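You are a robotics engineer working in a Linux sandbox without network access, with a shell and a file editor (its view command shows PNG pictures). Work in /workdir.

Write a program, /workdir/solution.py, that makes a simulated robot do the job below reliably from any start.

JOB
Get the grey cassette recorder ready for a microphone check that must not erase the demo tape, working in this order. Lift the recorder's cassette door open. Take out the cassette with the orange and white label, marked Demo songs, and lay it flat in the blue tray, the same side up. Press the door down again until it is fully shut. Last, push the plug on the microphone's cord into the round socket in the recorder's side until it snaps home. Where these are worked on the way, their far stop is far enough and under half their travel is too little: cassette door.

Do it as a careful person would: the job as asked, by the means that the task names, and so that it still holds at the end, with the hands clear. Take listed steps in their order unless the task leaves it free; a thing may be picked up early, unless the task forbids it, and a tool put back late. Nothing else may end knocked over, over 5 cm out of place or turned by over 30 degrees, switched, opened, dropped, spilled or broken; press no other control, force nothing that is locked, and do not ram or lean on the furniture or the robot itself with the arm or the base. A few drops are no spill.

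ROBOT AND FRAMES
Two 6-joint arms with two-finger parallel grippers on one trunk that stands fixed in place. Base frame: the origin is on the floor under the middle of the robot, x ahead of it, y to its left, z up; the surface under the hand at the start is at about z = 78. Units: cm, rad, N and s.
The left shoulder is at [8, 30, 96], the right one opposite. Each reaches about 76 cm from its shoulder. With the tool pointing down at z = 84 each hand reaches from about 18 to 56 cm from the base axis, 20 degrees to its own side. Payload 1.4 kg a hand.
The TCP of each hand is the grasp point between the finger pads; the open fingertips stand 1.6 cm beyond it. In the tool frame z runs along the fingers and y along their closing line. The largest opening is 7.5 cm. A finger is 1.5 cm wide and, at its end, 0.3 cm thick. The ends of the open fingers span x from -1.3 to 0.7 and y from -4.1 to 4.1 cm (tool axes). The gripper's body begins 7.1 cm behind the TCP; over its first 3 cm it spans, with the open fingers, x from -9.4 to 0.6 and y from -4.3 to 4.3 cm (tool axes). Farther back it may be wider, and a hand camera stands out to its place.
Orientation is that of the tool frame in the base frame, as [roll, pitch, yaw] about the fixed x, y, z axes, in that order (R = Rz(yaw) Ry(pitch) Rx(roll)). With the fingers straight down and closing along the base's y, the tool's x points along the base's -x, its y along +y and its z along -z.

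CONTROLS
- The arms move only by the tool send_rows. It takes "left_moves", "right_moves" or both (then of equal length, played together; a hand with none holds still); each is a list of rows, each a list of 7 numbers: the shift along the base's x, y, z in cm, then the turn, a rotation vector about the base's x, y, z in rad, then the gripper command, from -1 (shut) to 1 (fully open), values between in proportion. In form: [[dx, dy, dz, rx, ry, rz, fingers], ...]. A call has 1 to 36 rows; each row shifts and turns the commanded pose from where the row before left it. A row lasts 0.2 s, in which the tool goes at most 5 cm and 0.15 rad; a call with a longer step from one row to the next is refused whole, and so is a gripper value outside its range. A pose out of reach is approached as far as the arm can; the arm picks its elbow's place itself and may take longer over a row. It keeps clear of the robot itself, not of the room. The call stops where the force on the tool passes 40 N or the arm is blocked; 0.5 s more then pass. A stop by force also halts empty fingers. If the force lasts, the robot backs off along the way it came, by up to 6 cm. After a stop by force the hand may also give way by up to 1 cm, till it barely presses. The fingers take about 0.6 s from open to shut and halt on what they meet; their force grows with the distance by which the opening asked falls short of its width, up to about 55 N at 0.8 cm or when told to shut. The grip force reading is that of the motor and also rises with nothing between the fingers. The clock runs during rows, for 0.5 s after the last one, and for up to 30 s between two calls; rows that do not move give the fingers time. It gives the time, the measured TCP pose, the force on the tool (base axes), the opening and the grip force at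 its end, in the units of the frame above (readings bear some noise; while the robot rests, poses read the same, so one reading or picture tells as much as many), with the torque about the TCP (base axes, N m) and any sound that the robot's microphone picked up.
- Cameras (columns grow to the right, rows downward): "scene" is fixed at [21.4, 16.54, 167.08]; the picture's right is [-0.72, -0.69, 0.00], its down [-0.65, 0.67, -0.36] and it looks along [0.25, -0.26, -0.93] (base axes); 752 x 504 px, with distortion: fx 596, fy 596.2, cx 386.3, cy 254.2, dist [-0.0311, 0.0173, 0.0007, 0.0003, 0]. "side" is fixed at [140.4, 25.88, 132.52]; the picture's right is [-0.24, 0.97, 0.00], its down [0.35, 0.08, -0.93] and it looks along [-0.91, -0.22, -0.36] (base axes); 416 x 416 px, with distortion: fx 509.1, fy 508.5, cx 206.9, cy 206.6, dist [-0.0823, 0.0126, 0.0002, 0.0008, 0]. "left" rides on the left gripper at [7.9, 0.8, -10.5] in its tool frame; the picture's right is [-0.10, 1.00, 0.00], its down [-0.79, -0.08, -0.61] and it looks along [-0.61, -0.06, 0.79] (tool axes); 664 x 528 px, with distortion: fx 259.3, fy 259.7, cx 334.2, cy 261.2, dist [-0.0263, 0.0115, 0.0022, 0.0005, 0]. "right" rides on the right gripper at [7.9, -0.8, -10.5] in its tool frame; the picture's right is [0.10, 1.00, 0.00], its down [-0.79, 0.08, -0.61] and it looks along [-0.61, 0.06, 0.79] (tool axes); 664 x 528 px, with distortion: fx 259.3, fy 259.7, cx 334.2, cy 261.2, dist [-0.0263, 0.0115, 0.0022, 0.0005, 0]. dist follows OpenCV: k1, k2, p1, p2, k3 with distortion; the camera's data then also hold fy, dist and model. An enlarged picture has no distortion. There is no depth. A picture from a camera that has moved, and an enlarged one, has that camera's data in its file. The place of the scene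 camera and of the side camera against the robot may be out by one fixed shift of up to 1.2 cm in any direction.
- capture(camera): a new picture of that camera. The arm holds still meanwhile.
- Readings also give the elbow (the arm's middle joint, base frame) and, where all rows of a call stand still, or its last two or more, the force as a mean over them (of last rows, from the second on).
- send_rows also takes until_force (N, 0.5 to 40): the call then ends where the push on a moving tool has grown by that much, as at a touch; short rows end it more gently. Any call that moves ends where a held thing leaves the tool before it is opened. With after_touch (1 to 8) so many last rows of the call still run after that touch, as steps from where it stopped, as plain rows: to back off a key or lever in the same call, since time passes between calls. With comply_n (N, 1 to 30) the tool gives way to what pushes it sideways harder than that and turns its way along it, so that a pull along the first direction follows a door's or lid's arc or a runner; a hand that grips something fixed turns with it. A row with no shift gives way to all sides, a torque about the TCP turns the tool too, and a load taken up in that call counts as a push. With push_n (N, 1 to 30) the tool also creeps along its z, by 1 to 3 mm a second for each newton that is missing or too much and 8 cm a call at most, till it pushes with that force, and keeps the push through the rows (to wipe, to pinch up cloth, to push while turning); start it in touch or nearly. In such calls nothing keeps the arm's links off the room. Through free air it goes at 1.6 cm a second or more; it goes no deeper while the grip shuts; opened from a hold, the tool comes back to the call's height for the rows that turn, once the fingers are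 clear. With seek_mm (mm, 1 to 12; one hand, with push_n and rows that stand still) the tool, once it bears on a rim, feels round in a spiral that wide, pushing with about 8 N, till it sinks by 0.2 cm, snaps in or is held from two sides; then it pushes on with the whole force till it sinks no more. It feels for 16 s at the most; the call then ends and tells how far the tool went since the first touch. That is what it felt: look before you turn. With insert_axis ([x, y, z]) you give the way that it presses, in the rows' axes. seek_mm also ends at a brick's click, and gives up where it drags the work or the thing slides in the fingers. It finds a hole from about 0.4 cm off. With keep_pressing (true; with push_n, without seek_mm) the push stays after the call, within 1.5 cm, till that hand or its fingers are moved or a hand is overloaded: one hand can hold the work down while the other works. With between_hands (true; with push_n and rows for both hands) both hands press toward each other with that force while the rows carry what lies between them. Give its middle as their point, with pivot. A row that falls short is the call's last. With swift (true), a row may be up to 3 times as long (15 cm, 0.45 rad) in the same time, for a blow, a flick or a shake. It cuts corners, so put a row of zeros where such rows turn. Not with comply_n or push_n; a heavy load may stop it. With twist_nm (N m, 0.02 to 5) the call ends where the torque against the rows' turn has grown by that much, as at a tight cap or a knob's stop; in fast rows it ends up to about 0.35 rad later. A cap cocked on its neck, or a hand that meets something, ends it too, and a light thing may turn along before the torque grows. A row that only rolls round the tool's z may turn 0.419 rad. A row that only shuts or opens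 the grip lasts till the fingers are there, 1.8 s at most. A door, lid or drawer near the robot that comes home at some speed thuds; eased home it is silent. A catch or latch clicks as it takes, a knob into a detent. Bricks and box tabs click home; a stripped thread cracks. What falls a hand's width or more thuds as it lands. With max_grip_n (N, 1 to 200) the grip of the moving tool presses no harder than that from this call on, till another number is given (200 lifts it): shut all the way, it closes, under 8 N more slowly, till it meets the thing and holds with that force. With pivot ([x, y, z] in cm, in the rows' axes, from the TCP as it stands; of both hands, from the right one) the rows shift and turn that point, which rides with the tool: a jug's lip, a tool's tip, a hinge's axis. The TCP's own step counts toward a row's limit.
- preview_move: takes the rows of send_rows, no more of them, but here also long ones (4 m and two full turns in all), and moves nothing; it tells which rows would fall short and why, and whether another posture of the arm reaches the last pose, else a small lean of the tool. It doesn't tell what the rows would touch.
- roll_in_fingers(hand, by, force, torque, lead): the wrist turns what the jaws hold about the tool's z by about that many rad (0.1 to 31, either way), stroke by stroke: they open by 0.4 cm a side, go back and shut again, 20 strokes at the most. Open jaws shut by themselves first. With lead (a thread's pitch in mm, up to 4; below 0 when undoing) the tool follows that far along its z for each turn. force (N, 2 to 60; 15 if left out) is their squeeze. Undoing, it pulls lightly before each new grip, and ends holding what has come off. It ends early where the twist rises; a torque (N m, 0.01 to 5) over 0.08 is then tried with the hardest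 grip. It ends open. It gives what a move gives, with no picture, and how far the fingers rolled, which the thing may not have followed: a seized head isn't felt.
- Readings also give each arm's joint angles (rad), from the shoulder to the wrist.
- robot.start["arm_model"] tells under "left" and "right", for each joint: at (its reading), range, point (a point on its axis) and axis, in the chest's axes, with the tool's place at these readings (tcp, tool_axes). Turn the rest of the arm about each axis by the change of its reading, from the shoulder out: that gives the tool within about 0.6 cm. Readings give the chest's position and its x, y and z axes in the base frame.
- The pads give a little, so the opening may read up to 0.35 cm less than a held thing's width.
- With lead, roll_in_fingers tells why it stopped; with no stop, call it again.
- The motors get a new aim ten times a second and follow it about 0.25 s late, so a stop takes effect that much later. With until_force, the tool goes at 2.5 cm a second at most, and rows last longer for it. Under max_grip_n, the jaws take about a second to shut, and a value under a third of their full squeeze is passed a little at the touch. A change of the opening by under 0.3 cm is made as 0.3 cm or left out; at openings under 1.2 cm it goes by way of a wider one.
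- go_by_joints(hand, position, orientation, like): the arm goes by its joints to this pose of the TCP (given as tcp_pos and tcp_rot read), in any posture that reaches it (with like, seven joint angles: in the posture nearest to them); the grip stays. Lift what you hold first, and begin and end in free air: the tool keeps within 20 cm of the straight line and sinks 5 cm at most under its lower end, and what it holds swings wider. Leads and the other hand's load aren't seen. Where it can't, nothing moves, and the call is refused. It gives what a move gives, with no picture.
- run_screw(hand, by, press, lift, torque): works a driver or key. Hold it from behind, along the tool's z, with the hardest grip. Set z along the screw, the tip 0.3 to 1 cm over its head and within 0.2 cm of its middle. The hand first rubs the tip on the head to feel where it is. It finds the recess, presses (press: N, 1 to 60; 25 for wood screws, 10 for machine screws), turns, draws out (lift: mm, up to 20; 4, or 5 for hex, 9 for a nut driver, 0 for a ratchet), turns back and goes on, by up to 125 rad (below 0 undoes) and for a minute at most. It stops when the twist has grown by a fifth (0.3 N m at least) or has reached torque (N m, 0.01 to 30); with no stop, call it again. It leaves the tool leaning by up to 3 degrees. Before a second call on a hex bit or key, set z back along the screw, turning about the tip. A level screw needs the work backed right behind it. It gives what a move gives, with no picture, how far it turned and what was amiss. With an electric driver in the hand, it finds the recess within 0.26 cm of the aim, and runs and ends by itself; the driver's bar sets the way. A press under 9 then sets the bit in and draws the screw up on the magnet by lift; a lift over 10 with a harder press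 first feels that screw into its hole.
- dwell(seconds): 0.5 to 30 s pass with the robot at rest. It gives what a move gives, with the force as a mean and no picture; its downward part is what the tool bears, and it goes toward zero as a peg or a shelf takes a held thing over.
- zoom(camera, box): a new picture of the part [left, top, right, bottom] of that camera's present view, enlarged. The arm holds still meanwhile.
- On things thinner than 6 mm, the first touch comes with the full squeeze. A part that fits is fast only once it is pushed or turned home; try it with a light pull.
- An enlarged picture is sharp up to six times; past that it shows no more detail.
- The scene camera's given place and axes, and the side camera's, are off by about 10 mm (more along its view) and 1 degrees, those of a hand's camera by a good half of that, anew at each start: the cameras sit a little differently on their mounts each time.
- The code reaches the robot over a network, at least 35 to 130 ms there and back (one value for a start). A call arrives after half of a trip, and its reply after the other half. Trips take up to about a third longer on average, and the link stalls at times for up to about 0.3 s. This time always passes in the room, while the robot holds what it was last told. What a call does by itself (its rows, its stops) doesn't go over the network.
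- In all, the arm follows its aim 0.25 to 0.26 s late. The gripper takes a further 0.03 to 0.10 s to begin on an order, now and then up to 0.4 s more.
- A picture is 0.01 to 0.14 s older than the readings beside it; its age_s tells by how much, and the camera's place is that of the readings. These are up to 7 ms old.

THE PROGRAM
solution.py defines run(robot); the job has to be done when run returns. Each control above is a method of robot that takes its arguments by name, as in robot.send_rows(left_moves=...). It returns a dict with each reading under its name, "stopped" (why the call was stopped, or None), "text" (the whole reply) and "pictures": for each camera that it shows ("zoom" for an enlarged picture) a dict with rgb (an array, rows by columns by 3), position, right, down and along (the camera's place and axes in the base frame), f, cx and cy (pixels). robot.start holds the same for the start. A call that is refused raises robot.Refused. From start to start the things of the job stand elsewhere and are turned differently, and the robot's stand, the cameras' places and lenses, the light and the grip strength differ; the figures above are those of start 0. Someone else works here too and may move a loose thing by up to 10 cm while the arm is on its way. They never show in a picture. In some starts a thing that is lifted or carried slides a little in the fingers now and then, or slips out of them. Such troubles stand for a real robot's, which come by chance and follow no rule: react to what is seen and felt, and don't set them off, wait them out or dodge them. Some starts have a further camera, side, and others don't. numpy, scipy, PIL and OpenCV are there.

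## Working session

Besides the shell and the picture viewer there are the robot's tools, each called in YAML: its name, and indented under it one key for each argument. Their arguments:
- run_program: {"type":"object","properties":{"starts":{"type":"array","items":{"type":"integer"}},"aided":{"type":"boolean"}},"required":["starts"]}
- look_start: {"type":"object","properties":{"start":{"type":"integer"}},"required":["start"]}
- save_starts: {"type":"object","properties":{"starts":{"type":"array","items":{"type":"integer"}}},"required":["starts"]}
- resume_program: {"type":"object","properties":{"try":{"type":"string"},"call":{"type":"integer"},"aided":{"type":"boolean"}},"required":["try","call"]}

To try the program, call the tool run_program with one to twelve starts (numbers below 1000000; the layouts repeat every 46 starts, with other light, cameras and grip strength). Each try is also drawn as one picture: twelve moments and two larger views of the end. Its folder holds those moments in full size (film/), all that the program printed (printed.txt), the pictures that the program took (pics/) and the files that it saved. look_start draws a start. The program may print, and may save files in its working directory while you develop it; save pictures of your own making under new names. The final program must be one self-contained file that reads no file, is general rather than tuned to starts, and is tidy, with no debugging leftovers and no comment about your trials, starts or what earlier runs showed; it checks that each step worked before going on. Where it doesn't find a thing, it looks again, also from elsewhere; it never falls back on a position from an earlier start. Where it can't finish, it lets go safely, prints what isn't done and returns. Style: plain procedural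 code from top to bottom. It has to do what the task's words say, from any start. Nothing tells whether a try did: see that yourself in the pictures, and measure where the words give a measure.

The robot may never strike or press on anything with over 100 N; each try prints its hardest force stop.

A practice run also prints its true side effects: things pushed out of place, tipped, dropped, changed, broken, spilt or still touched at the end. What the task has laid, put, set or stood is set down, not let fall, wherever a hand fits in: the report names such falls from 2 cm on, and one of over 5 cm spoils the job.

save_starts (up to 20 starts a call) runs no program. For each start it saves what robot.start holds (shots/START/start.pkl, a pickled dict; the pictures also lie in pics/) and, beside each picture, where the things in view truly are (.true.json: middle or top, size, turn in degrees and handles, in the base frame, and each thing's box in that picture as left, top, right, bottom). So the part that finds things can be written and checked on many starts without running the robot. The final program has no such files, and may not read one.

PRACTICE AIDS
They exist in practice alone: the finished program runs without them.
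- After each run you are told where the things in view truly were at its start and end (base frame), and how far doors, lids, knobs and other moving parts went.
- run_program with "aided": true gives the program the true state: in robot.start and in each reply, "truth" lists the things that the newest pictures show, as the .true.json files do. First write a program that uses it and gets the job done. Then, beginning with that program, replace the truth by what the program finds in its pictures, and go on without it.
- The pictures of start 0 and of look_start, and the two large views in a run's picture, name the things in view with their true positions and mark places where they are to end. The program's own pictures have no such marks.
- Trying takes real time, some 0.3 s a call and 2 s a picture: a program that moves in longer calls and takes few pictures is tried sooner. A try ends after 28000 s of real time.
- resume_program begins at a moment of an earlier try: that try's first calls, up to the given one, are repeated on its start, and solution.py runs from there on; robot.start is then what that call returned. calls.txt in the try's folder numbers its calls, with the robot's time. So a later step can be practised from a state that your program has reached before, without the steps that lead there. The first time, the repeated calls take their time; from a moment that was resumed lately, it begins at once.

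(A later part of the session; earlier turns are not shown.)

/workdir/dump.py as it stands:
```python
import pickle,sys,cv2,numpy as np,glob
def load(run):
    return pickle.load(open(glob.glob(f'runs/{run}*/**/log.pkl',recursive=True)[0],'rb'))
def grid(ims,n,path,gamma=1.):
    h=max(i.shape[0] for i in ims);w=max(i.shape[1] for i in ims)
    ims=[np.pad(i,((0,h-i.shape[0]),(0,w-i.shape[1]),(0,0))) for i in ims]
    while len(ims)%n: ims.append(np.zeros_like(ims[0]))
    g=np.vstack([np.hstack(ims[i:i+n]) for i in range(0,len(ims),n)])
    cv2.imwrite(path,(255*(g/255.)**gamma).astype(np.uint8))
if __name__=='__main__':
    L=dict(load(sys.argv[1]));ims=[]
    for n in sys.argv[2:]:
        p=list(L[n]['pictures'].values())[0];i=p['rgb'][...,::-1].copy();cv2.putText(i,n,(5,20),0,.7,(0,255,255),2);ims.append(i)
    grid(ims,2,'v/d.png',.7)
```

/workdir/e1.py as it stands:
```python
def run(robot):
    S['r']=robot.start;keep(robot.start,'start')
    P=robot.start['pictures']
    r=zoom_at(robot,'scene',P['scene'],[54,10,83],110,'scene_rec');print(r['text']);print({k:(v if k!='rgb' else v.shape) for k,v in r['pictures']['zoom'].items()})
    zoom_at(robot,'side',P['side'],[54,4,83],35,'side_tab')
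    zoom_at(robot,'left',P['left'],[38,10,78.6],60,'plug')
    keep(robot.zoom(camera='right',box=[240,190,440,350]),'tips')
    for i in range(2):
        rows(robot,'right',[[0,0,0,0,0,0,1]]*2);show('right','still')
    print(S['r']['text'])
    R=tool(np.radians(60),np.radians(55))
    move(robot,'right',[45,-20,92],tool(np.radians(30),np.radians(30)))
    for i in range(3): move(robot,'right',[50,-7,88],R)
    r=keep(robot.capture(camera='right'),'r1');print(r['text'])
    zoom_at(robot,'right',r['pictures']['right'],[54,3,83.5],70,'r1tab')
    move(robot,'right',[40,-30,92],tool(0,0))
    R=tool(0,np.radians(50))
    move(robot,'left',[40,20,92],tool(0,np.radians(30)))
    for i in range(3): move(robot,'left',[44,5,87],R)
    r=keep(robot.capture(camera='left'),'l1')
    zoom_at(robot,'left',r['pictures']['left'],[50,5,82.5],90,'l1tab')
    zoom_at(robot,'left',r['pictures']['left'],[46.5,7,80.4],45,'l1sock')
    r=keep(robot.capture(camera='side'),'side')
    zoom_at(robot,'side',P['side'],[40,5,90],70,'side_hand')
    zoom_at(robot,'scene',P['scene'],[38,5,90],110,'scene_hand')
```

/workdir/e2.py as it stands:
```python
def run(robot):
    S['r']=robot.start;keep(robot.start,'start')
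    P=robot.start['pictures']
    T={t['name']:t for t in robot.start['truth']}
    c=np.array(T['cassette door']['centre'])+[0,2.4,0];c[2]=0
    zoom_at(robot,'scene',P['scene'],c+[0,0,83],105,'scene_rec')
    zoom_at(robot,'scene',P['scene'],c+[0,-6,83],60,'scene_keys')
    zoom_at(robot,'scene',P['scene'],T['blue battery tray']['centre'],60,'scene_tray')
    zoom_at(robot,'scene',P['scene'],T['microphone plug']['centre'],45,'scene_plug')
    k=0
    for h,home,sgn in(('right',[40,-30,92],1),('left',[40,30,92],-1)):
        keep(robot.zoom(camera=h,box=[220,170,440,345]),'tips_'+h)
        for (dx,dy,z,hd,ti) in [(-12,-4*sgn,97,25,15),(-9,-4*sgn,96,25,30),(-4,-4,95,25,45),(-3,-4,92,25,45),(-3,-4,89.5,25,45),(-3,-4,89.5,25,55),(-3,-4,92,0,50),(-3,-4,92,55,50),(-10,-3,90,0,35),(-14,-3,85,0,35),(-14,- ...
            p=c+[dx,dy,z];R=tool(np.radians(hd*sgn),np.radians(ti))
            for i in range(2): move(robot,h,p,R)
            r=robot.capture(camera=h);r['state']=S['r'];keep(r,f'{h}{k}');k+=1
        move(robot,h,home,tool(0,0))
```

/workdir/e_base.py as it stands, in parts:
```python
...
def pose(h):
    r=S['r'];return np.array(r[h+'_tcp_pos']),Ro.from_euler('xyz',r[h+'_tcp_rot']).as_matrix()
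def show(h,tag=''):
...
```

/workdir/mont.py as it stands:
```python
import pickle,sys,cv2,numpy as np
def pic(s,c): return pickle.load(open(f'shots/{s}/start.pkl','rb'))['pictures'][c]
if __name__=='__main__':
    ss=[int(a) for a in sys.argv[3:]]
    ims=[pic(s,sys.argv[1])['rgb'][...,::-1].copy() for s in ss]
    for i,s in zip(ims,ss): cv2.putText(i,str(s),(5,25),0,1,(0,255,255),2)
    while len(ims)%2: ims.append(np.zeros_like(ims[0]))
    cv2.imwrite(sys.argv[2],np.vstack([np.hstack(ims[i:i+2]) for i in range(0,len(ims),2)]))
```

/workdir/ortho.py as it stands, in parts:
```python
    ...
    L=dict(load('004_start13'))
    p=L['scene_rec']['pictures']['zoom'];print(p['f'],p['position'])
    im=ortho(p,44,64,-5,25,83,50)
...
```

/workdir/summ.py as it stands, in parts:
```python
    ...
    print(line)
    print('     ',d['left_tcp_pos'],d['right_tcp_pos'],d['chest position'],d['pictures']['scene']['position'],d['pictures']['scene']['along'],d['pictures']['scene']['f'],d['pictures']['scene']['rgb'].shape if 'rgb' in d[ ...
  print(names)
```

View /workdir/v/d.png

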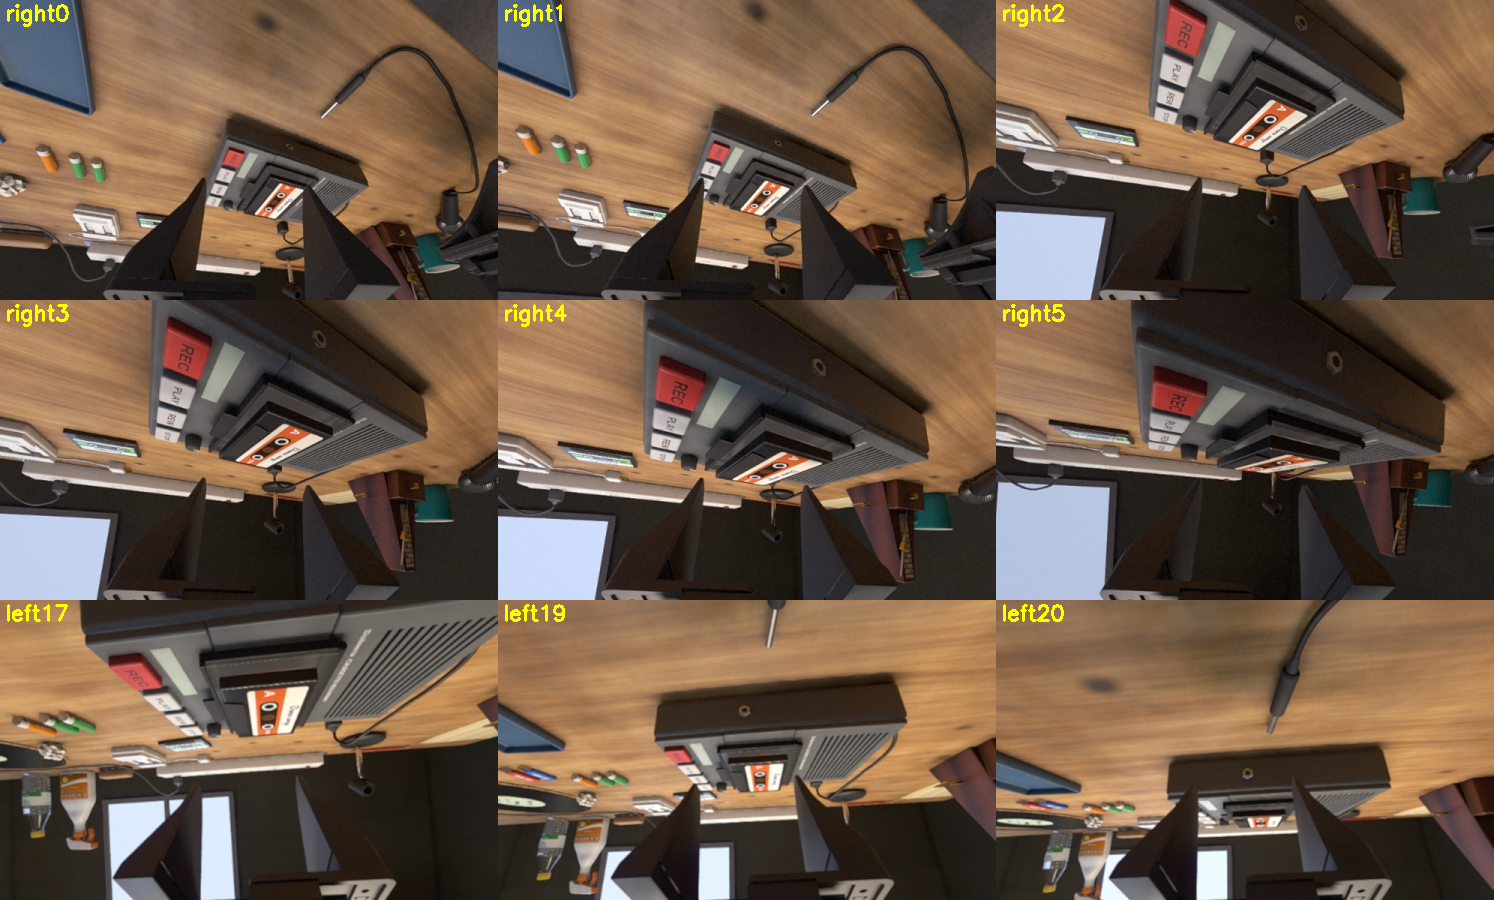

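```bash
cd /workdir; cat > p1_vision.py <<'E'
# ---------------------------------------------------------------- poses

def frame(position=(0, 0, 0), rotvec=(0, 0, 0)):
    """A 4x4 pose from a position and a rotation vector."""
    pose = np.eye(4)
    pose[:3, :3] = Rotation.from_rotvec(rotvec).as_matrix()
    pose[:3, 3] = position
    return pose


def apply(pose, points):
    return np.asarray(points, float) @ pose[:3, :3].T + pose[:3, 3]


def yaw_of(pose):
    return np.arctan2(pose[1, 0], pose[0, 0])


def wrap(angle, period=2 * np.pi):
    return (angle + period / 2) % period - period / 2


def varied(pose, pivot, twists):
    """The pose moved by each twist (shift, then turn), given in the frame pivot."""
    moves = np.tile(np.eye(4), (len(twists), 1, 1))
    moves[:, :3, :3] = Rotation.from_rotvec(twists[:, 3:]).as_matrix()
    moves[:, :3, 3] = twists[:, :3]
    return pivot @ moves @ inv(pivot) @ pose


# ---------------------------------------------------------------- fitting models to pictures

def make_view(picture):
    """An undistorted picture with its camera's pose."""
    f, centre = picture["f"], np.array([picture["cx"], picture["cy"]])
    image = np.ascontiguousarray(picture["rgb"])
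    if picture.get("dist") is not None:
        lens = np.array([[f, 0, centre[0]], [0, picture.get("fy", f), centre[1]], [0, 0, 1]])
        square = lens.copy()
        square[1, 1] = f
        image = cv2.undistort(image, lens, np.array(picture["dist"], float), None, square)
    pose = np.eye(4)
    axes = np.column_stack([picture["right"], picture["down"], picture["along"]])
    pose[:3, :3] = Rotation.from_matrix(axes).as_matrix()
    pose[:3, 3] = picture["position"]
    free = np.zeros(image.shape[:2], np.uint8)
    free[3:-3, 3:-3] = 1
    return {"image": image.astype(np.float32), "f": f, "centre": centre, "pose": pose, "free": free}


def project(view, points):
    local = (points - view["pose"][:3, 3]) @ view["pose"][:3, :3]
    return view["centre"] + view["f"] * local[..., :2] / np.maximum(local[..., 2:], 0.5)


def on_level(view, pixels, z):
    """Where the rays through these pixels meet the height z."""
    rays = np.c_[(np.atleast_2d(pixels) - view["centre"]) / view["f"], np.ones(len(np.atleast_2d(pixels)))]
    rays = rays @ view["pose"][:3, :3].T
    eye = view["pose"][:3, 3]
    return eye + rays * (z - eye[2]) / np.minimum(rays[:, 2:], -1e-6)


def sample(image, pixels):
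    pixels = np.asarray(pixels, np.float32)
    return cv2.remap(image, pixels[..., 0], pixels[..., 1], cv2.INTER_LINEAR)


def outline(view, parts, pose, spacing=5.0):
    """Points on the visible outlines of a model's parts, in the model's frame:
    their places, directions along the outline and the tints expected inside."""
    eye = apply(inv(pose), view["pose"][:3, 3])
    points, tangents, tints, owners = [], [], [], []
    for index, (middle, half, radius, tint) in enumerate(parts):
        if tint is None:
            continue
        middle, half = np.array(middle, float), np.array(half, float)
        for axis in range(3):
            a, b = (axis + 1) % 3, (axis + 2) % 3
            for sign_a, sign_b in ((1, 1), (1, -1), (-1, 1), (-1, -1)):
                sees_a = sign_a * (eye[a] - middle[a]) > half[a]
                sees_b = sign_b * (eye[b] - middle[b]) > half[b]
                if sees_a == sees_b or half[axis] == 0:
                    continue
                side = np.zeros(3)
                side[[a, b]] = sign_a, sign_b
                along, centre = np.eye(3)[axis], middle + side * half
                outward = np.cross(along, centre - eye)
                length = 2 * half[axis] * view["f"] * norm(outward) / norm(centre - eye) ** 2
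                count = int(min(length / spacing + 0.5, 60))
                if outward @ side < 0:
                    along, outward = -along, -outward
                steps = ((np.arange(count) + 0.5) / max(count, 1) * 2 - 1) * half[axis]
                points.append(centre + radius * outward / norm(outward) + steps[:, None] * along)
                tangents += [along] * count
                tints += [tint] * count
                owners += [index] * count
    if not owners:
        return np.zeros((0, 3)), np.zeros((0, 3)), np.zeros((0, 3)), np.zeros(0, int)
    points, owners = np.vstack(points), np.array(owners)
    middles = np.array([part[0] for part in parts], float)
    halves = np.array([np.add(part[1], 0.8 * part[2]) for part in parts])
    rays = (eye - points)[:, None] + 1e-9
    first = (middles - halves - points[:, None]) / rays
    second = (middles + halves - points[:, None]) / rays
    enter = np.maximum(np.minimum(first, second).max(2), 0)
    leave = np.minimum(np.maximum(first, second).min(2), 1)
    hidden = (leave - enter) * norm(rays, axis=2) > 0.25
    hidden[np.arange(len(points)), owners] = False
    shown = ~hidden.any(1)
    return points[shown], np.array(tangents)[shown], np.array(tints, float)[shown], owners[shown]


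def edge_pixels(view, points, tangents, poses):
    """Pixels and outward unit normals of outline points under one pose or many."""
    turn = np.swapaxes(poses[..., :3, :3], -1, -2)
    world = points @ turn + poses[..., None, :3, 3]
    pixels = project(view, world)
    along = project(view, world + 0.01 * tangents @ turn) - pixels
    along /= norm(along, axis=-1, keepdims=True) + 1e-12
    return world, pixels, np.stack([along[..., 1], -along[..., 0]], -1)


def rate_poses(view, edges, poses, blur):
    """How well the picture's edges, blurred, agree with the outline under each pose."""
    key = ("slopes", blur)
    if key not in view:
        soft = cv2.GaussianBlur(view["image"], (0, 0), blur)
        scale = blur * view["free"][..., None] / (soft.mean(2, keepdims=True) + 15)
        view[key] = [np.gradient(soft, axis=axis).astype(np.float32) * scale.astype(np.float32) for axis in (1, 0)]
    points, tangents, tints = edges[:3]
    _, pixels, normals = edge_pixels(view, points, tangents, poses)
    across = [(sample(slope, pixels) * tints).sum(-1) for slope in view[key]]
    inward = -(across[0] * normals[..., 0] + across[1] * normals[..., 1])
    sideways = np.abs(across[0] * normals[..., 1] - across[1] * normals[..., 0])
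    return np.tanh((inward - sideways).clip(0) / 0.12).mean(-1)


def match_edges(view, edges, pose, reach):
    """For each outline point, the offset to the best edge along its normal, and that edge's strength."""
    points, tangents, tints = edges[:3]
    world, pixels, normals = edge_pixels(view, points, tangents, pose)
    if "soft" not in view:
        view["soft"] = cv2.GaussianBlur(view["image"], (0, 0), 0.7)
    offsets = np.arange(-reach - 2, reach + 2.1, 0.5)
    line = pixels[:, None] + offsets[:, None] * normals[:, None]
    along = normals[:, None, ::-1] * [1.5, -1.5]
    colours = sum(sample(view["soft"], line + k * along) for k in (-1, 0, 1)) / 3
    profile = (colours * tints[:, None]).sum(-1)
    step = (profile[:, :-4] - profile[:, 4:]) / (colours.mean((1, 2))[:, None] + 15)
    offsets = offsets[2:-2]
    inner = step[:, 1:-1]
    peaks = (inner >= step[:, :-2]) & (inner > step[:, 2:])
    merit = peaks * np.tanh(inner / 0.3) * np.exp(-0.5 * (offsets[1:-1] / reach) ** 2)
    best, row = merit.argmax(1) + 1, np.arange(len(points))
    before, peak, after = step[row, best - 1], step[row, best], step[row, best + 1]
    offset = offsets[best] + 0.25 * (after - before) / np.maximum(2 * peak - before - after, 1e-6)
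    free = sample(view["free"], pixels[None])[0] > 0
    strength = np.where(merit.max(1) > 0.04, np.tanh(peak / 0.12), 0) * free
    return world, pixels, normals, np.where(strength > 0, offset, 0), strength, free


def refine(view, shape, pose, pivot, slack, twist, reaches=(6, 4, 3, 2, 2, 2)):
    """Pull the outline onto the picture's edges. Returns the twist, the summed
    support of the outline's points and their number in view."""
    slack = np.asarray(slack, float)
    support, count = 0.0, 0
    for reach in reaches:
        here = varied(pose, pivot, twist[None])[0]
        edges = shape(here)
        if len(edges[0]) < 6:
            return twist, 0.0, 0
        world, pixels, normals, offset, strength, free = match_edges(view, edges, here, reach)
        nudged = varied(pose, pivot, twist + 1e-4 * np.eye(6))
        moved = edge_pixels(view, edges[0], edges[1], nudged)[1] - pixels
        jacobian = (moved * normals).sum(-1).T / 1e-4 * slack
        current = twist / np.where(slack > 0, slack, np.inf)
        change = np.zeros(6)
        for _ in range(4):
            rest = offset - jacobian @ change
            weight = strength / (1 + (rest / (0.35 * reach)) ** 2) / 4
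            change = np.linalg.solve((jacobian.T * weight) @ jacobian + np.eye(6),
                                     (jacobian.T * weight) @ offset - current)
        twist = twist + change * slack
        support, count = (strength * np.exp(-0.5 * rest ** 2)).sum(), free.sum()
    return twist, support, count


def fit(view, parts, pose, pivot, slack, search=1500, spacing=5.0):
    """The pose of a model near a guess. slack is the guess's spread in the six
    twists about pivot. Returns the pose and the share of its outline that was found."""
    slack = np.asarray(slack, float)
    shape = parts if callable(parts) else lambda at: outline(view, parts, at, spacing)
    starts = np.zeros((1, 6))
    edges = shape(pose)
    if search and len(edges[0]) > 6:
        random = np.random.default_rng(0)
        edges = [e[random.permutation(len(e))[:160]] for e, random in zip(edges, [np.random.default_rng(0) for _ in edges])]
        twists = random.normal(size=(2 * search, 6)) * slack
        for blur, jitter in ((6, 0.35), (4, 0.25), (3, 0.15), (2, 0.08), (2, 0)):
            rating = rate_poses(view, edges, varied(pose, pivot, twists), blur)
            best = twists[np.argsort(-rating)[:30]]
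            noise = random.normal(size=(search, 6)) * slack * jitter * random.uniform(0.2, 1, (search, 1))
            twists = np.vstack([best, best[random.integers(0, 30, search)] + noise])
        starts = np.vstack([starts, best[:12:2]])
    results = [refine(view, shape, pose, pivot, slack, start) for start in starts]
    twist, support, count = max(results, key=lambda r: r[1] / (r[2] + 30))
    return varied(pose, pivot, twist[None])[0], support / (count + 10)

E
cat > p0_head.py <<'E'
import cv2
import numpy as np
from numpy.linalg import inv, norm
from scipy.spatial.transform import Rotation

DESK = 78.0

# Tints: how a part's colour differs from what surrounds it, as weights on red, green and blue.
LIGHT, DARK = (0.33, 0.33, 0.33), (-0.33, -0.33, -0.33)
RED, BLUE, NOT_WOOD = (1.0, -1.0, 0.0), (-1.0, 0.0, 1.0), (-1.0, 0.0, 0.5)

BODY = [((0, 0, 2.25), (7.2, 12.2, 1.95), 0.3, NOT_WOOD),
        ((0, 0, 4.7), (7.2, 12.2, 0.2), 0.1, NOT_WOOD),
        ((-4.0, -8.4, 5.02), (2.5, 0.6, 0), 0, LIGHT),
        ((-5.1, -10.6, 5.2), (1.15, 0.9, 0.25), 0.15, RED),
        ((5.2, -8.0, 5.55), (0.1, 0.1, 0.01), 0.7, DARK)]
BODY += [((x, -10.6, 5.2), (1.15, 0.9, 0.25), 0.15, LIGHT) for x in (-1.7, 1.7, 5.1)]
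BODY += [((0, 5.2 + 0.6 * k, 5.0), (6.0, 0.125, 0), 0, DARK) for k in (0, 2, 4, 6, 8, 10)]
DOOR = [((0, -1.75, 5.5), (6.0, 4.35, 0.5), 0, DARK),
        ((0, -6.65, 5.9), (2.0, 0.55, 0.1), 0, DARK)]
CASSETTE = [((0, 0, 0), (5.0, 3.2, 0.45), 0, DARK),
            ((0, 0.7, 0.46), (4.5, 2.1, 0), 0, LIGHT),
            ((0, 0.2, 0.46), (4.5, 1.1, 0), 0, RED)]

E
cat > dev.py <<'E'
import pickle,glob,time,json,sys
exec(open('/workdir/p0_head.py').read());exec(open('/workdir/p1_vision.py').read())
from dump import load,grid
from summ import things
np.set_printoptions(precision=2,suppress=True,linewidth=170)
def draw(view,items,scale=1,text=''):
    im=(255*(view['image'][...,::-1]/255)**.75).astype(np.uint8).copy()
    im[view['free']==0]//=2
    im=cv2.resize(im,None,fx=scale,fy=scale,interpolation=cv2.INTER_CUBIC if scale>=1 else cv2.INTER_AREA)
    for parts,pose,col in items:
        e=parts(pose) if callable(parts) else outline(view,parts,pose,4)
        if len(e[0])==0: continue
        for u in edge_pixels(view,e[0],e[1],pose)[1]:
            if np.abs(u).max()<5000: cv2.circle(im,tuple(np.round(((u+.5)*scale-.5)*16).astype(int)),14,col,-1,cv2.LINE_AA,4)
    cv2.putText(im,text,(5,18),0,.6,(0,255,255),2)
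    return im
def tcp(r,h):
    T=np.eye(4);T[:3,:3]=Rotation.from_euler('xyz',r[h+'_tcp_rot']).as_matrix();T[:3,3]=r[h+'_tcp_pos'];return T
def rv(T): return np.degrees(Rotation.from_matrix(T[:3,:3]).as_rotvec())
def placed(parts,T,tint=True):
    return [(apply(T,m),h,r,t if tint else None) for m,h,r,t in parts]
E
cat > t1.py <<'E'
from dev import *
for run,rx in(('004_start13',54),('004_start22',59)):
  L=load(run);ims=[]
  REC=frame((rx,10,78));M=BODY+DOOR+placed(CASSETTE,frame((0,-2,6.45)))
  for n,r in L:
    if 'state' not in r: continue
    h=n.rstrip('0123456789');v=make_view(r['pictures'][h]);T=tcp(r['state'],h)
    t=time.time();P,q=fit(v,M,REC,T,[.7,.7,.7,.06,.06,.06])
    true=REC@inv(P)@T;E=inv(T)@true
    print(n,f'{q:.2f} {time.time()-t:.1f}s',true[:3,3]-T[:3,3],'tool',E[:3,3],rv(E),np.array(r['state'][h+'_joint angles']))
    ims.append(draw(v,[(M,P,(0,255,0))],1,n)[:300])
  grid([ims[i] for i in(0,2,3,5,8,9,17,18)],2,f'v/{run}.png')
E
python3 t1.py
```

```text
right0 0.58 0.9s [-0.07 -0.24 -0.97] tool [ 0.39 -0.19  0.9 ] [-0.41  0.51  1.54] [0.75 1.   0.   0.37 1.53 1.65 0.34]
right1 0.63 0.8s [ 0.04 -0.21 -1.02] tool [ 0.55 -0.2   0.86] [-0.34  0.64  1.42] [0.77 0.78 0.   0.87 1.   1.74 0.29]
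right2 0.65 0.8s [-0.    0.04 -0.95] tool [0.66 0.04 0.69] [-0.59  0.76  1.05] [0.73 0.66 0.   1.22 0.5  1.77 0.21]
right3 0.58 0.9s [ 0.01 -0.01 -0.88] tool [ 0.62 -0.01  0.63] [-0.65  0.89  1.02] [0.72 0.72 0.   1.26 0.41 1.77 0.2 ]
right4 0.51 0.9s [ 0.14 -0.12 -0.95] tool [ 0.62 -0.16  0.72] [-0.62  0.57  1.08] [0.72 0.73 0.   1.31 0.33 1.77 0.2 ]
right5 0.42 0.8s [ 0.32 -0.19 -1.  ] tool [ 0.7  -0.31  0.75] [-0.41  0.6   1.26] [ 0.73  0.65  0.    1.58 -0.02  1.8   0.17]
right6 0.70 0.8s [ 0.32 -0.35 -0.88] tool [ 0.47 -0.34  0.81] [-0.19  0.79  0.93] [0.8  0.78 0.   1.16 0.52 2.16 0.58]
right7 0.47 0.9s [-0.07  0.03 -0.91] tool [0.7  0.08 0.58] [-0.61  0.65  1.5 ] [ 0.62  0.66  0.    1.39  0.25  1.31 -0.23]
right8 0.59 0.7s [ 0.46 -0.32 -1.05] tool [ 0.23 -0.32  1.12] [-0.19  0.69  1.44] [0.86 0.79 0.   1.09 0.83 2.02 0.76]
right9 0.39 0.7s [ 0.3  -0.49 -0.93] tool [ 0.29 -0.49  0.94] [-0.18  1.52  0.89] [0.92 0.73 0.   1.39 0.62 2.05 0.83]
right10 0.63 0.7s [-0.16 -0.08 -0.97] tool [ 0.48 -0.08  0.86] [-0.14  0.71  1.21] [0.85 1.   0.   0.41 1.5  1.83 0.82]
left11 0.68 0.7s [ 0.14 -0.23  0.74] tool [-0.41 -0.15 -0.66] [-2.17 -2.63  4.29] [ 0.42  0.39  0.    1.38  1.11  1.57 -0.01]
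left12 0.69 0.8s [-0.17 -0.34  0.82] tool [-0.4  -0.38 -0.72] [-2.28 -2.79  4.62] [ 0.38  0.27  0.    1.64  0.71  1.54 -0.05]
left13 0.66 0.9s [-0.3  -0.18  1.06] tool [-0.61 -0.29 -0.89] [-2.15 -2.68  4.53] [0.51 0.38 0.   1.66 0.33 1.62 0.06]
left14 0.67 0.8s [-0.4  -0.46  1.08] tool [-0.66 -0.59 -0.88] [-1.96 -2.67  4.57] [0.51 0.43 0.   1.7  0.22 1.62 0.05]
left15 0.67 0.9s [-0.34 -0.39  1.08] tool [-0.66 -0.5  -0.86] [-2.01 -2.61  4.49] [0.5  0.47 0.   1.75 0.14 1.61 0.04]
left16 0.65 0.8s [-0.39 -0.15  1.04] tool [-0.69 -0.3  -0.84] [-2.22 -2.49  4.4 ] [ 0.5   0.41  0.    1.96 -0.19  1.63  0.04]
left17 0.73 0.9s [-0.65 -0.43  1.21] tool [-0.51 -0.42 -1.28] [-1.19 -3.23  3.74] [0.6  0.45 0.   1.7  0.21 2.02 0.41]
left18 0.65 1.0s [-0.04 -0.3   0.89] tool [-0.82 -0.2  -0.41] [-2.89 -0.97  5.12] [ 0.39  0.45  0.    1.71  0.2   1.15 -0.4 ]
left19 0.52 0.8s [ 0.43 -0.37  0.7 ] tool [-0.75 -0.37 -0.34] [-1.19 -4.14  4.91] [0.62 0.39 0.   1.74 0.5  1.91 0.53]
left20 0.48 0.7s [-0.13 -0.56  1.11] tool [-0.53 -0.56 -0.98] [-0.89 -2.99  3.8 ] [0.68 0.36 0.   2.   0.29 1.94 0.59]
left21 0.68 0.8s [-0.1  -0.74  0.8 ] tool [-0.18 -0.74 -0.79] [-0.97 -3.82  4.26] [0.61 0.41 0.   1.4  1.04 1.77 0.59]
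right0 0.50 0.7s [-0.59 -1.61 -0.64] tool [ 1.24 -1.33  0.23] [-0.2   2.27  2.49] [0.62 1.04 0.   0.34 1.45 1.61 0.27]
right1 0.52 0.7s [-0.86 -1.73 -0.65] tool [ 1.6  -1.27  0.1 ] [0.17 2.93 2.45] [0.67 1.06 0.   0.32 1.42 1.67 0.26]
right2 0.62 0.8s [-0.4  -1.28 -1.37] tool [ 1.6  -0.98  0.35] [-0.73  3.05  1.62] [0.67 0.87 0.   0.87 0.65 1.73 0.16]
right3 0.58 0.8s [-0.37 -1.34 -1.3 ] tool [ 1.56 -1.06  0.29] [-0.74  3.03  1.6 ] [0.65 0.91 0.   0.92 0.55 1.73 0.16]
right4 0.49 0.8s [-0.33 -1.33 -1.35] tool [ 1.56 -1.06  0.36] [-0.74  2.83  1.63] [0.65 0.92 0.   0.99 0.46 1.73 0.16]
right5 0.32 0.8s [-0.47 -1.5  -1.54] tool [ 1.87 -1.16  0.01] [-0.12 -0.85  0.41] [0.67 0.78 0.   1.35 0.06 1.76 0.13]
right6 0.71 0.8s [-0.29 -1.34 -1.39] tool [ 1.26 -1.34  0.66] [0.14 2.76 0.64] [0.73 0.97 0.   0.8  0.64 2.11 0.52]
right7 0.49 0.8s [-0.1  -1.39 -1.31] tool [ 1.77 -0.72 -0.06] [-1.61  2.81  3.04] [ 0.56  0.85  0.    1.07  0.39  1.27 -0.26]
right8 0.61 0.8s [-0.21 -1.44 -1.07] tool [ 0.79 -1.44  0.75] [0.75 2.63 1.25] [0.78 0.98 0.   0.73 0.96 1.98 0.69]
right9 0.40 0.7s [-0.3  -1.68 -1.  ] tool [ 0.82 -1.68  0.66] [0.77 3.13 0.86] [0.84 0.85 0.   1.18 0.67 2.02 0.74]
right10 0.64 0.7s [-0.72 -1.3  -0.86] tool [ 1.02 -1.31  0.44] [1.07 2.5  1.41] [0.81 1.09 0.   0.35 1.36 1.89 0.76]
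left11 0.67 0.7s [-0.82  0.57  0.47] tool [ 0.83  0.17 -0.7 ] [ 0.14 -1.13 -0.95] [ 0.37  0.62  0.    1.04  1.23  1.55 -0.06]
left12 0.67 0.7s [-1.05  0.47  0.24] tool [ 0.88 -0.02 -0.78] [-0.   -1.33 -0.47] [ 0.34  0.45  0.    1.39  0.78  1.52 -0.09]
left13 0.68 0.8s [-1.19  0.66  0.17] tool [ 0.84  0.1  -1.07] [ 0.05 -1.21 -0.49] [0.46 0.55 0.   1.41 0.4  1.59 0.01]
left14 0.69 0.8s [-1.28  0.5   0.17] tool [ 0.85 -0.08 -1.09] [ 0.18 -1.19 -0.31] [0.45 0.61 0.   1.43 0.32 1.58 0.01]
left15 0.68 0.9s [-1.27  0.52  0.16] tool [ 0.87 -0.07 -1.08] [ 0.14 -1.24 -0.26] [0.45 0.64 0.   1.49 0.23 1.57 0.01]
left16 0.62 0.8s [-1.24  0.67 -0.02] tool [ 0.83  0.08 -1.14] [ 0.12 -0.93 -0.2 ] [ 0.45  0.56  0.    1.73 -0.11  1.58  0.01]
left17 0.71 0.8s [-1.43  0.31  0.05] tool [ 0.88  0.31 -1.13] [ 0.67 -1.1  -0.78] [0.54 0.61 0.   1.47 0.27 1.98 0.36]
left18 0.61 0.9s [-0.82  0.83  0.09] tool [ 0.67 -0.19 -0.94] [-0.61 -0.79  0.24] [ 0.35  0.63  0.    1.43  0.32  1.12 -0.43]
left19 0.61 0.7s [-1.01  0.22  0.08] tool [ 0.78  0.21 -0.64] [ 0.29 -0.88 -0.93] [0.55 0.53 0.   1.52 0.55 1.87 0.47]
left20 0.47 0.7s [-1.29  0.12  0.26] tool [ 0.91  0.12 -0.96] [ 0.43 -0.2  -1.24] [0.61 0.48 0.   1.82 0.32 1.91 0.52]
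left21 0.66 0.7s [-1.19 -0.2   0.3 ] tool [ 1.02 -0.2  -0.69] [ 0.39 -0.73 -0.96] [0.55 0.58 0.   1.14 1.12 1.75 0.53]
```

View /workdir/v/004_start22.png

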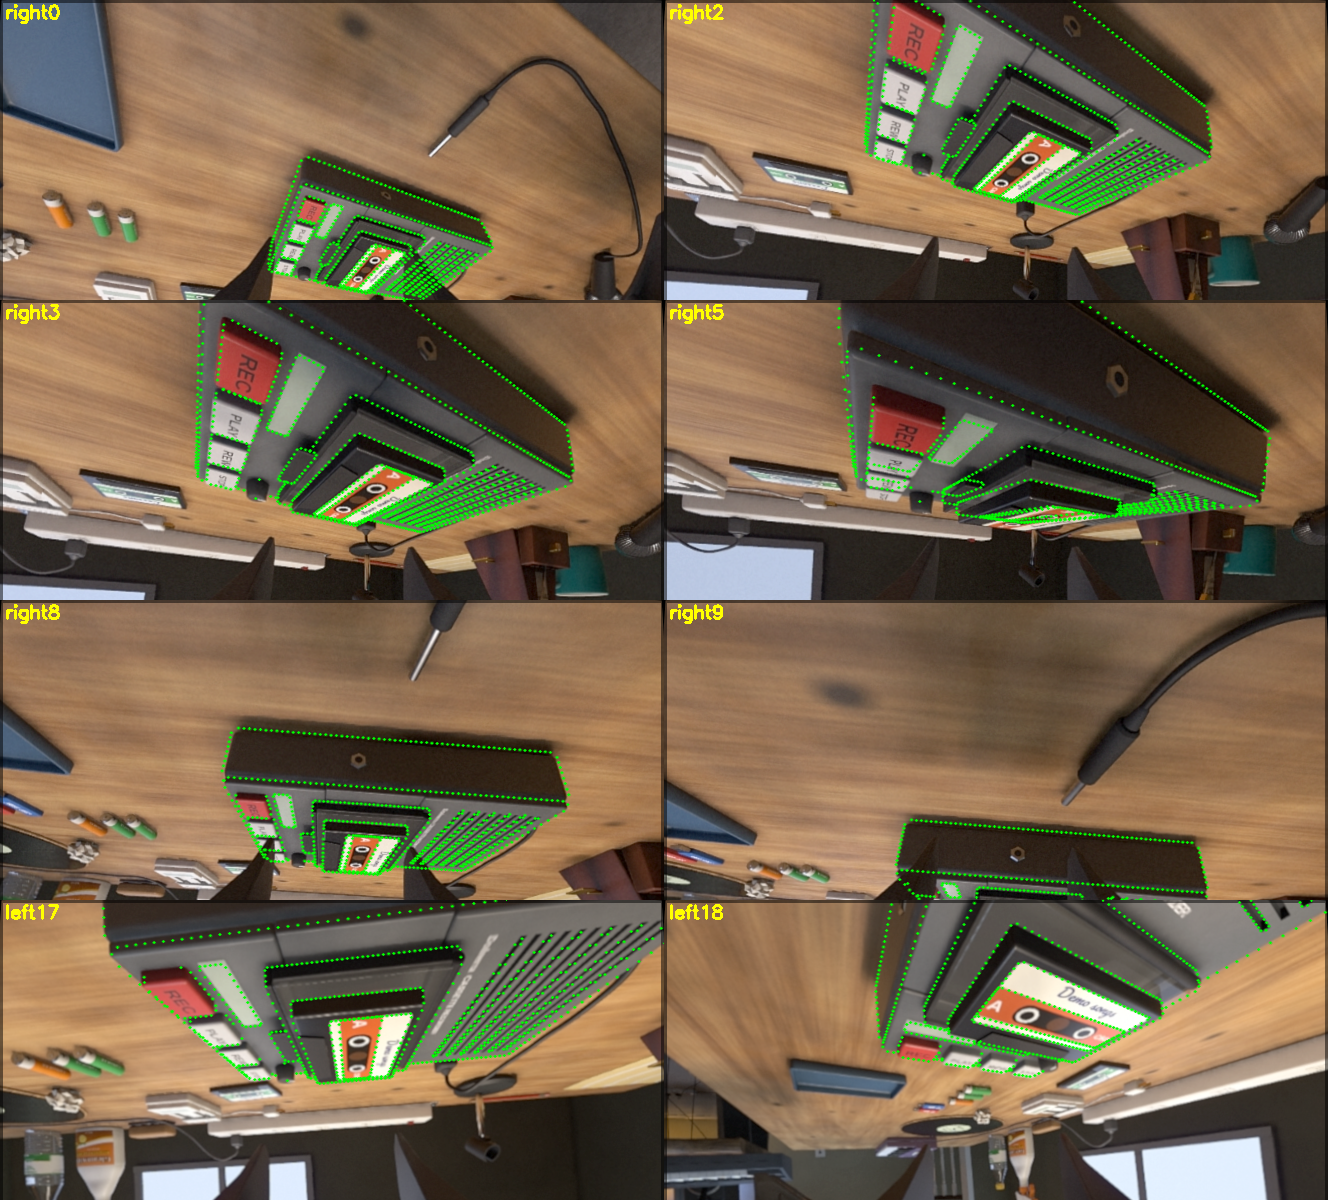

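```bash
cd /workdir
cat > ba.py <<'E'
from dev import *
D=dict(bx=7.5,by=12.5,b0=.0,b1=4.5,px=7.3,py=12.3,dx0=-6.5,dx1=-1.5,dy0=-9.,dy1=-7.8,kx=1.3,ky=1.05,kyc=-10.6,kz=5.6,g0=5.2,gp=.6,gw=.125,gx=6.,ox=6.,oy0=-6.1,oy1=2.6,oz=6.,oz0=5.,tx=2.,ty=-7.2,tz0=5.8,tz1=6.,
 cx=5.,cy=3.2,cz=6.9,lx=4.5,ly0=-1.4,ly1=2.8,ry0=-.9,ry1=1.3,sz=2.4,sx=-7.7,sr=.55,hr=.32,kr=.8,kh=6.2)
def box(x0,x1,y0,y1,z0,z1,r,t): 
    lo=np.array([x0,y0,z0]);hi=np.array([x1,y1,z1]);return ((lo+hi)/2,np.maximum((hi-lo)/2-r,0),r,t)
def model(d):
    globals().update(d)
    M=[box(-bx,bx,-by,by,b0,b1,.3,NOT_WOOD),box(-px,px,-py,py,4.4,5,.1,NOT_WOOD),box(dx0,dx1,dy0,dy1,5.02,5.02,0,LIGHT)]
    M+=[box(x-kx,x+kx,kyc-ky,kyc+ky,4.9,kz,.12,RED if x<-5 else LIGHT) for x in(-5.1,-1.7,1.7,5.1)]
    M+=[box(-gx,gx,g0+gp*k-gw,g0+gp*k+gw,5,5,0,DARK) for k in(0,5,10)]
    M+=[box(-ox,ox,oy0,oy1,oz0,oz,0,DARK),box(-tx,tx,ty,oy0,tz0,tz1,0,DARK)]
    M+=[box(-cx,cx,-2-cy,-2+cy,6,cz,0,DARK),box(-lx,lx,-2+ly0,-2+ly1,cz+.01,cz+.01,0,LIGHT),box(-lx,lx,-2+ry0,-2+ry1,cz+.01,cz+.01,0,RED)]
    M+=[box(sx,sx,-3-hr,-3+hr,sz-hr,sz+hr,0,DARK)]
    return M
V=[]
for run,rx in(('004_start13',54),('004_start22',59),('003',54)):
  REC=frame((rx,10,78))
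  for n,r in load(run):
    if n in('scene_rec','scene_keys','side_tab','l1tab','r1tab') or ('state' in r and n not in('right5','right9','left20')):
        v=make_view(list(r['pictures'].values())[0]);piv=frame(v['pose'][:3,3]+13*v['pose'][:3,2]) if n[0]!='s' else REC
        P,q=fit(v,model(D),REC,piv,[1,1,1,.06,.06,.06] if n[0]!='s' else [1.5,1.5,1.5,.02,.02,.03])
        if q>.35: V.append([v,P,n])
        else: print('skip',n,q)
keys=list(D);D0=dict(D)
for it in range(5):
    H=np.eye(len(keys))/.15**2;g=np.array([(D0[k]-D[k])/.15**2 for k in keys]);Q=[]
    for a in V:
        v,P,n=a;a[1],q=fit(v,model(D),P,P,[1,1,1,.06,.06,.06],search=0);P=a[1];Q.append(q)
        e=outline(v,model(D),P);w,pix,nr,off,st,fr=match_edges(v,e,P,3)
        Jp=((edge_pixels(v,e[0],e[1],varied(P,P,1e-4*np.eye(6)))[1]-pix)*nr).sum(-1).T/1e-4
        Jd=np.zeros((len(pix),len(keys)))
        for j,k in enumerate(keys):
            e2=outline(v,model({**D,k:D[k]+1e-6}),P)
            if len(e2[0])==len(e[0]): Jd[:,j]=((edge_pixels(v,e2[0],e2[1],P)[1]-pix)*nr).sum(-1)/1e-6
        W=st/(1+(off/1.2)**2)/4
        A=(Jp.T*W)@Jp+np.eye(6)*1e-3;B=(Jp.T*W)@Jd
        H+=(Jd.T*W)@Jd-B.T@np.linalg.solve(A,B);g+=(Jd.T*W)@off-B.T@np.linalg.solve(A,(Jp.T*W)@off)
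    s=np.linalg.solve(H,g)
    for k,x in zip(keys,s): D[k]+=x
    print(np.mean(Q))
print({k:f'{D[k]:.2f}+-{x:.2f}' for k,x in zip(keys,np.sqrt(np.diag(inv(H))))})
grid([draw(v,[(model(D),P,(0,255,0))],1,n) for v,P,n in V if n in('scene_keys','side_tab','l1tab','r1tab')][-4:],2,'v/d.png')
E
python3 ba.py
```

```text
0.5932930912481502
0.6394988834364367
0.6556454353652166
0.659967900254007
0.6614116299937449
{'bx': '7.40+-0.01', 'by': '12.33+-0.02', 'b0': '-0.20+-0.02', 'b1': '4.57+-0.03', 'px': '7.18+-0.01', 'py': '12.20+-0.01', 'dx0': '-6.51+-0.01', 'dx1': '-1.52+-0.01', 'dy0': '-8.84+-0.01', 'dy1': '-7.64+-0.01', 'kx': '1.23+-0.01', 'ky': '1.05+-0.00', 'kyc': '-10.52+-0.01', 'kz': '5.66+-0.01', 'g0': '5.09+-0.01', 'gp': '0.60+-0.00', 'gw': '0.13+-0.00', 'gx': '5.96+-0.02', 'ox': '5.91+-0.01', 'oy0': '-6.09+-0.01', 'oy1': '2.61+-0.01', 'oz': '5.87+-0.01', 'oz0': '5.06+-0.01', 'tx': '1.97+-0.02', 'ty': '-7.14+-0.01', 'tz0': '5.73+-0.01', 'tz1': '5.99+-0.01', 'cx': '4.91+-0.01', 'cy': '3.14+-0.01', 'cz': '6.88+-0.00', 'lx': '4.41+-0.01', 'ly0': '-1.42+-0.01', 'ly1': '2.73+-0.01', 'ry0': '-0.89+-0.01', 'ry1': '1.26+-0.01', 'sz': '2.38+-0.03', 'sx': '-7.61+-0.02', 'sr': '0.55+-0.15', 'hr': '0.26+-0.01', 'kr': '0.80+-0.15', 'kh': '6.20+-0.15'}
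```

View /workdir/v/d.png

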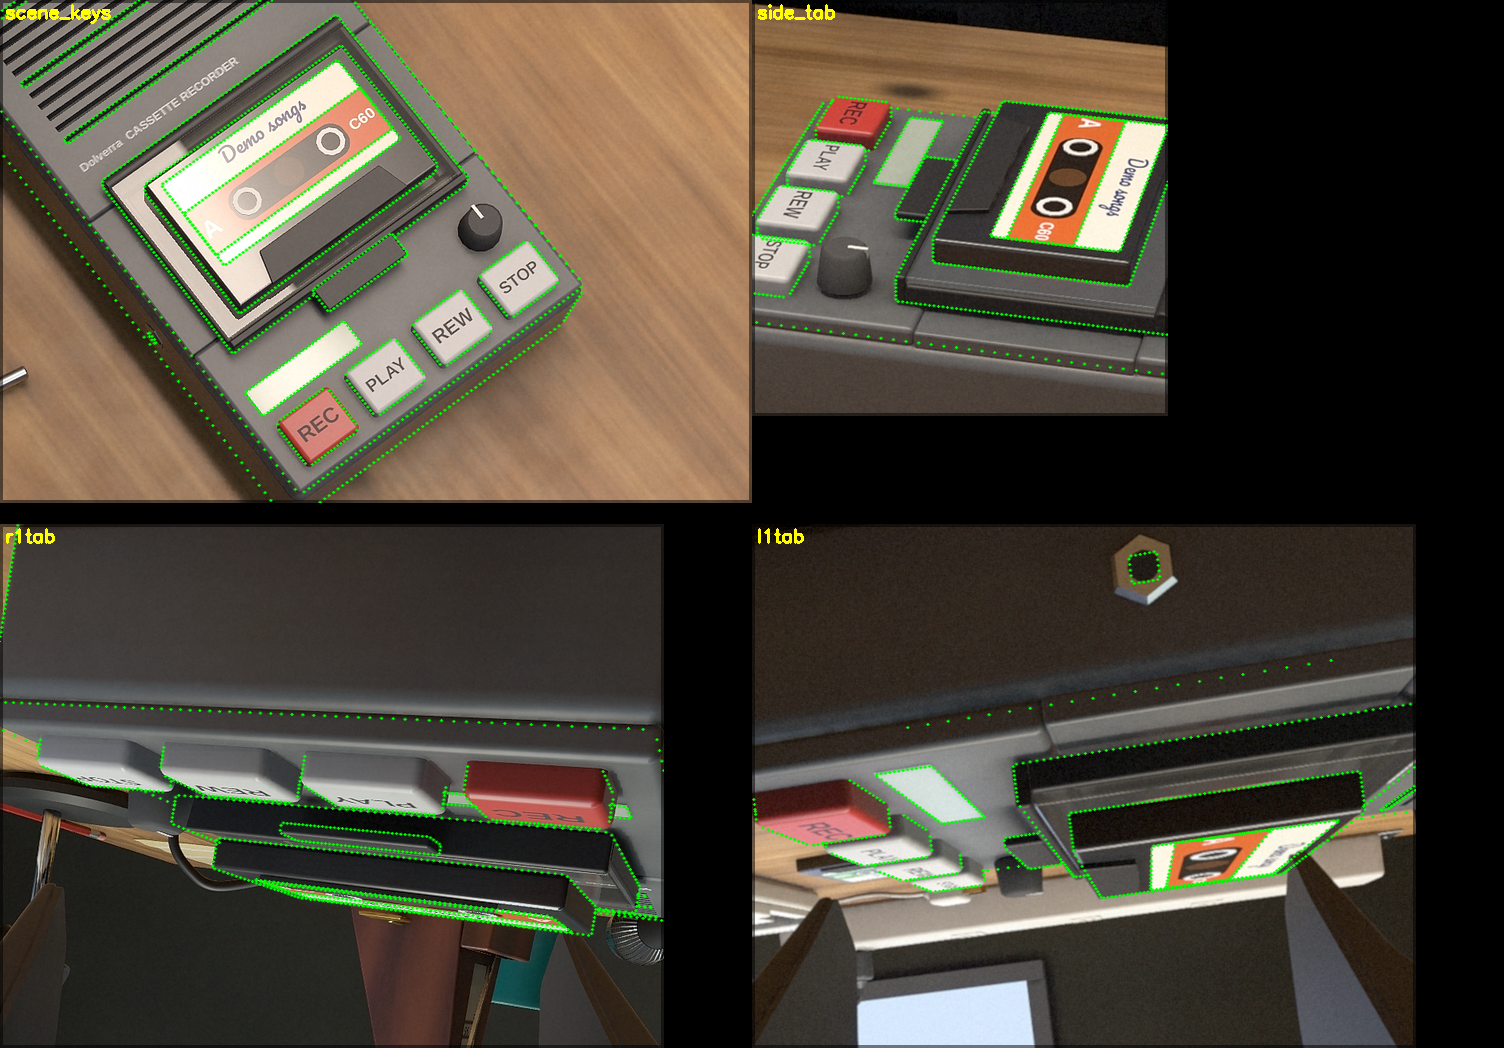

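```bash
cd /workdir; python3 - <<'E'
s=open('p1_vision.py').read()
old=s[s.index('    if "soft" not in view:'):s.index('    free = sample(view["free"], pixels[None])')]
new='''    if "linear" not in view:
        view["linear"] = cv2.GaussianBlur(view["image"] ** 2, (0, 0), 0.7)
    offsets = np.arange(-reach - 3.5, reach + 3.6, 0.5)
    line = pixels[:, None] + offsets[:, None] * normals[:, None]
    along = normals[:, None, ::-1] * [1.5, -1.5]
    light = sum(sample(view["linear"], line + k * along) for k in (-1, 0, 1)) / 3
    profile = (light * tints[:, None]).sum(-1)
    slope = profile[:, :-4] - profile[:, 4:]
    level = np.sqrt(light[:, :-4].mean(-1) + light[:, 4:].mean(-1))
    inner = (slope / (level + 20) ** 2)[:, 1:-1]
    offsets = offsets[2:-2]
    peaks = (slope[:, 1:-1] >= slope[:, :-2]) & (slope[:, 1:-1] > slope[:, 2:]) & (np.abs(offsets[1:-1]) <= reach)
    merit = peaks * np.tanh(inner / 0.3) * np.exp(-0.5 * (offsets[1:-1] / reach) ** 2)
    best, row = merit.argmax(1) + 1, np.arange(len(points))
    before, peak, after = slope[row, best - 1], slope[row, best], slope[row, best + 1]
    offset = offsets[best] + 0.25 * (after - before) / np.maximum(2 * peak - before - after, 1e-6)
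'''
s=s.replace(old,new).replace('np.tanh(peak / 0.12), 0)','np.tanh(inner[row, best - 1] / 0.1), 0)').replace('merit.max(1) > 0.04','merit.max(1) > 0.03').replace('reach - 3.5, reach + 3.6','reach - 2, reach + 2.1')
open('p1_vision.py','w').write(s)
E
python3 ba.py
```

```text
0.5763232550595915
0.6281017005739041
0.639943531080835
0.6429698905751495
0.6451302643687615
{'bx': '7.43+-0.01', 'by': '12.35+-0.02', 'b0': '-0.18+-0.02', 'b1': '4.58+-0.03', 'px': '7.22+-0.01', 'py': '12.22+-0.02', 'dx0': '-6.51+-0.01', 'dx1': '-1.53+-0.01', 'dy0': '-8.84+-0.01', 'dy1': '-7.65+-0.01', 'kx': '1.20+-0.01', 'ky': '1.04+-0.00', 'kyc': '-10.54+-0.01', 'kz': '5.67+-0.01', 'g0': '5.09+-0.01', 'gp': '0.60+-0.00', 'gw': '0.14+-0.00', 'gx': '5.99+-0.02', 'ox': '5.92+-0.01', 'oy0': '-6.10+-0.01', 'oy1': '2.62+-0.01', 'oz': '5.88+-0.01', 'oz0': '5.04+-0.01', 'tx': '1.97+-0.02', 'ty': '-7.15+-0.01', 'tz0': '5.73+-0.01', 'tz1': '5.99+-0.01', 'cx': '4.94+-0.01', 'cy': '3.14+-0.01', 'cz': '6.89+-0.00', 'lx': '4.40+-0.01', 'ly0': '-1.41+-0.01', 'ly1': '2.72+-0.01', 'ry0': '-0.91+-0.01', 'ry1': '1.28+-0.01', 'sz': '2.39+-0.03', 'sx': '-7.62+-0.02', 'sr': '0.55+-0.15', 'hr': '0.27+-0.01', 'kr': '0.80+-0.15', 'kh': '6.20+-0.15'}
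```

```bash
cd /workdir; sed -i 's/box(-bx,bx,-by,by,b0,b1,.3,/box(-bx,bx,-by,by,b0,b1,.5,/; s/box(-cx,cx,-2-cy,-2+cy,6,cz,0,/box(-cx,cx,-2-cy,-2+cy,6,cz,.12,/; s/oz0,oz,0,DARK/oz0,oz,.1,DARK/' ba.py; python3 ba.py | tail -1
python3 - <<'E'
from dev import *
from mont import pic
# mean of the start pictures of each hand camera, and one sharp zoom
ims=[]
for h in('left','right'):
    m=np.mean([make_view(pic(s,h))['image'] for s in range(36)],0)[...,::-1]
    ims.append(cv2.resize(m[190:430,130:530].astype('uint8'),None,fx=1.66,fy=1.66))
L=dict(load('004_start22'))
for h in('left','right'): ims.append(L['tips_'+h]['pictures']['zoom']['rgb'][...,::-1].copy())
grid(ims,2,'v/d.png',.55)
E
```

```text
{'bx': '7.48+-0.01', 'by': '12.38+-0.02', 'b0': '-0.21+-0.02', 'b1': '4.60+-0.03', 'px': '7.24+-0.01', 'py': '12.22+-0.02', 'dx0': '-6.50+-0.01', 'dx1': '-1.52+-0.02', 'dy0': '-8.84+-0.01', 'dy1': '-7.66+-0.01', 'kx': '1.22+-0.01', 'ky': '1.04+-0.00', 'kyc': '-10.54+-0.01', 'kz': '5.67+-0.01', 'g0': '5.09+-0.01', 'gp': '0.60+-0.00', 'gw': '0.14+-0.00', 'gx': '6.00+-0.02', 'ox': '5.97+-0.01', 'oy0': '-6.12+-0.01', 'oy1': '2.63+-0.01', 'oz': '5.91+-0.01', 'oz0': '5.04+-0.01', 'tx': '1.97+-0.02', 'ty': '-7.16+-0.01', 'tz0': '5.74+-0.01', 'tz1': '6.00+-0.01', 'cx': '4.98+-0.01', 'cy': '3.17+-0.01', 'cz': '6.90+-0.00', 'lx': '4.40+-0.01', 'ly0': '-1.41+-0.01', 'ly1': '2.72+-0.01', 'ry0': '-0.91+-0.01', 'ry1': '1.28+-0.01', 'sz': '2.36+-0.02', 'sx': '-7.60+-0.02', 'sr': '0.55+-0.15', 'hr': '0.27+-0.01', 'kr': '0.80+-0.15', 'kh': '6.20+-0.15'}
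```

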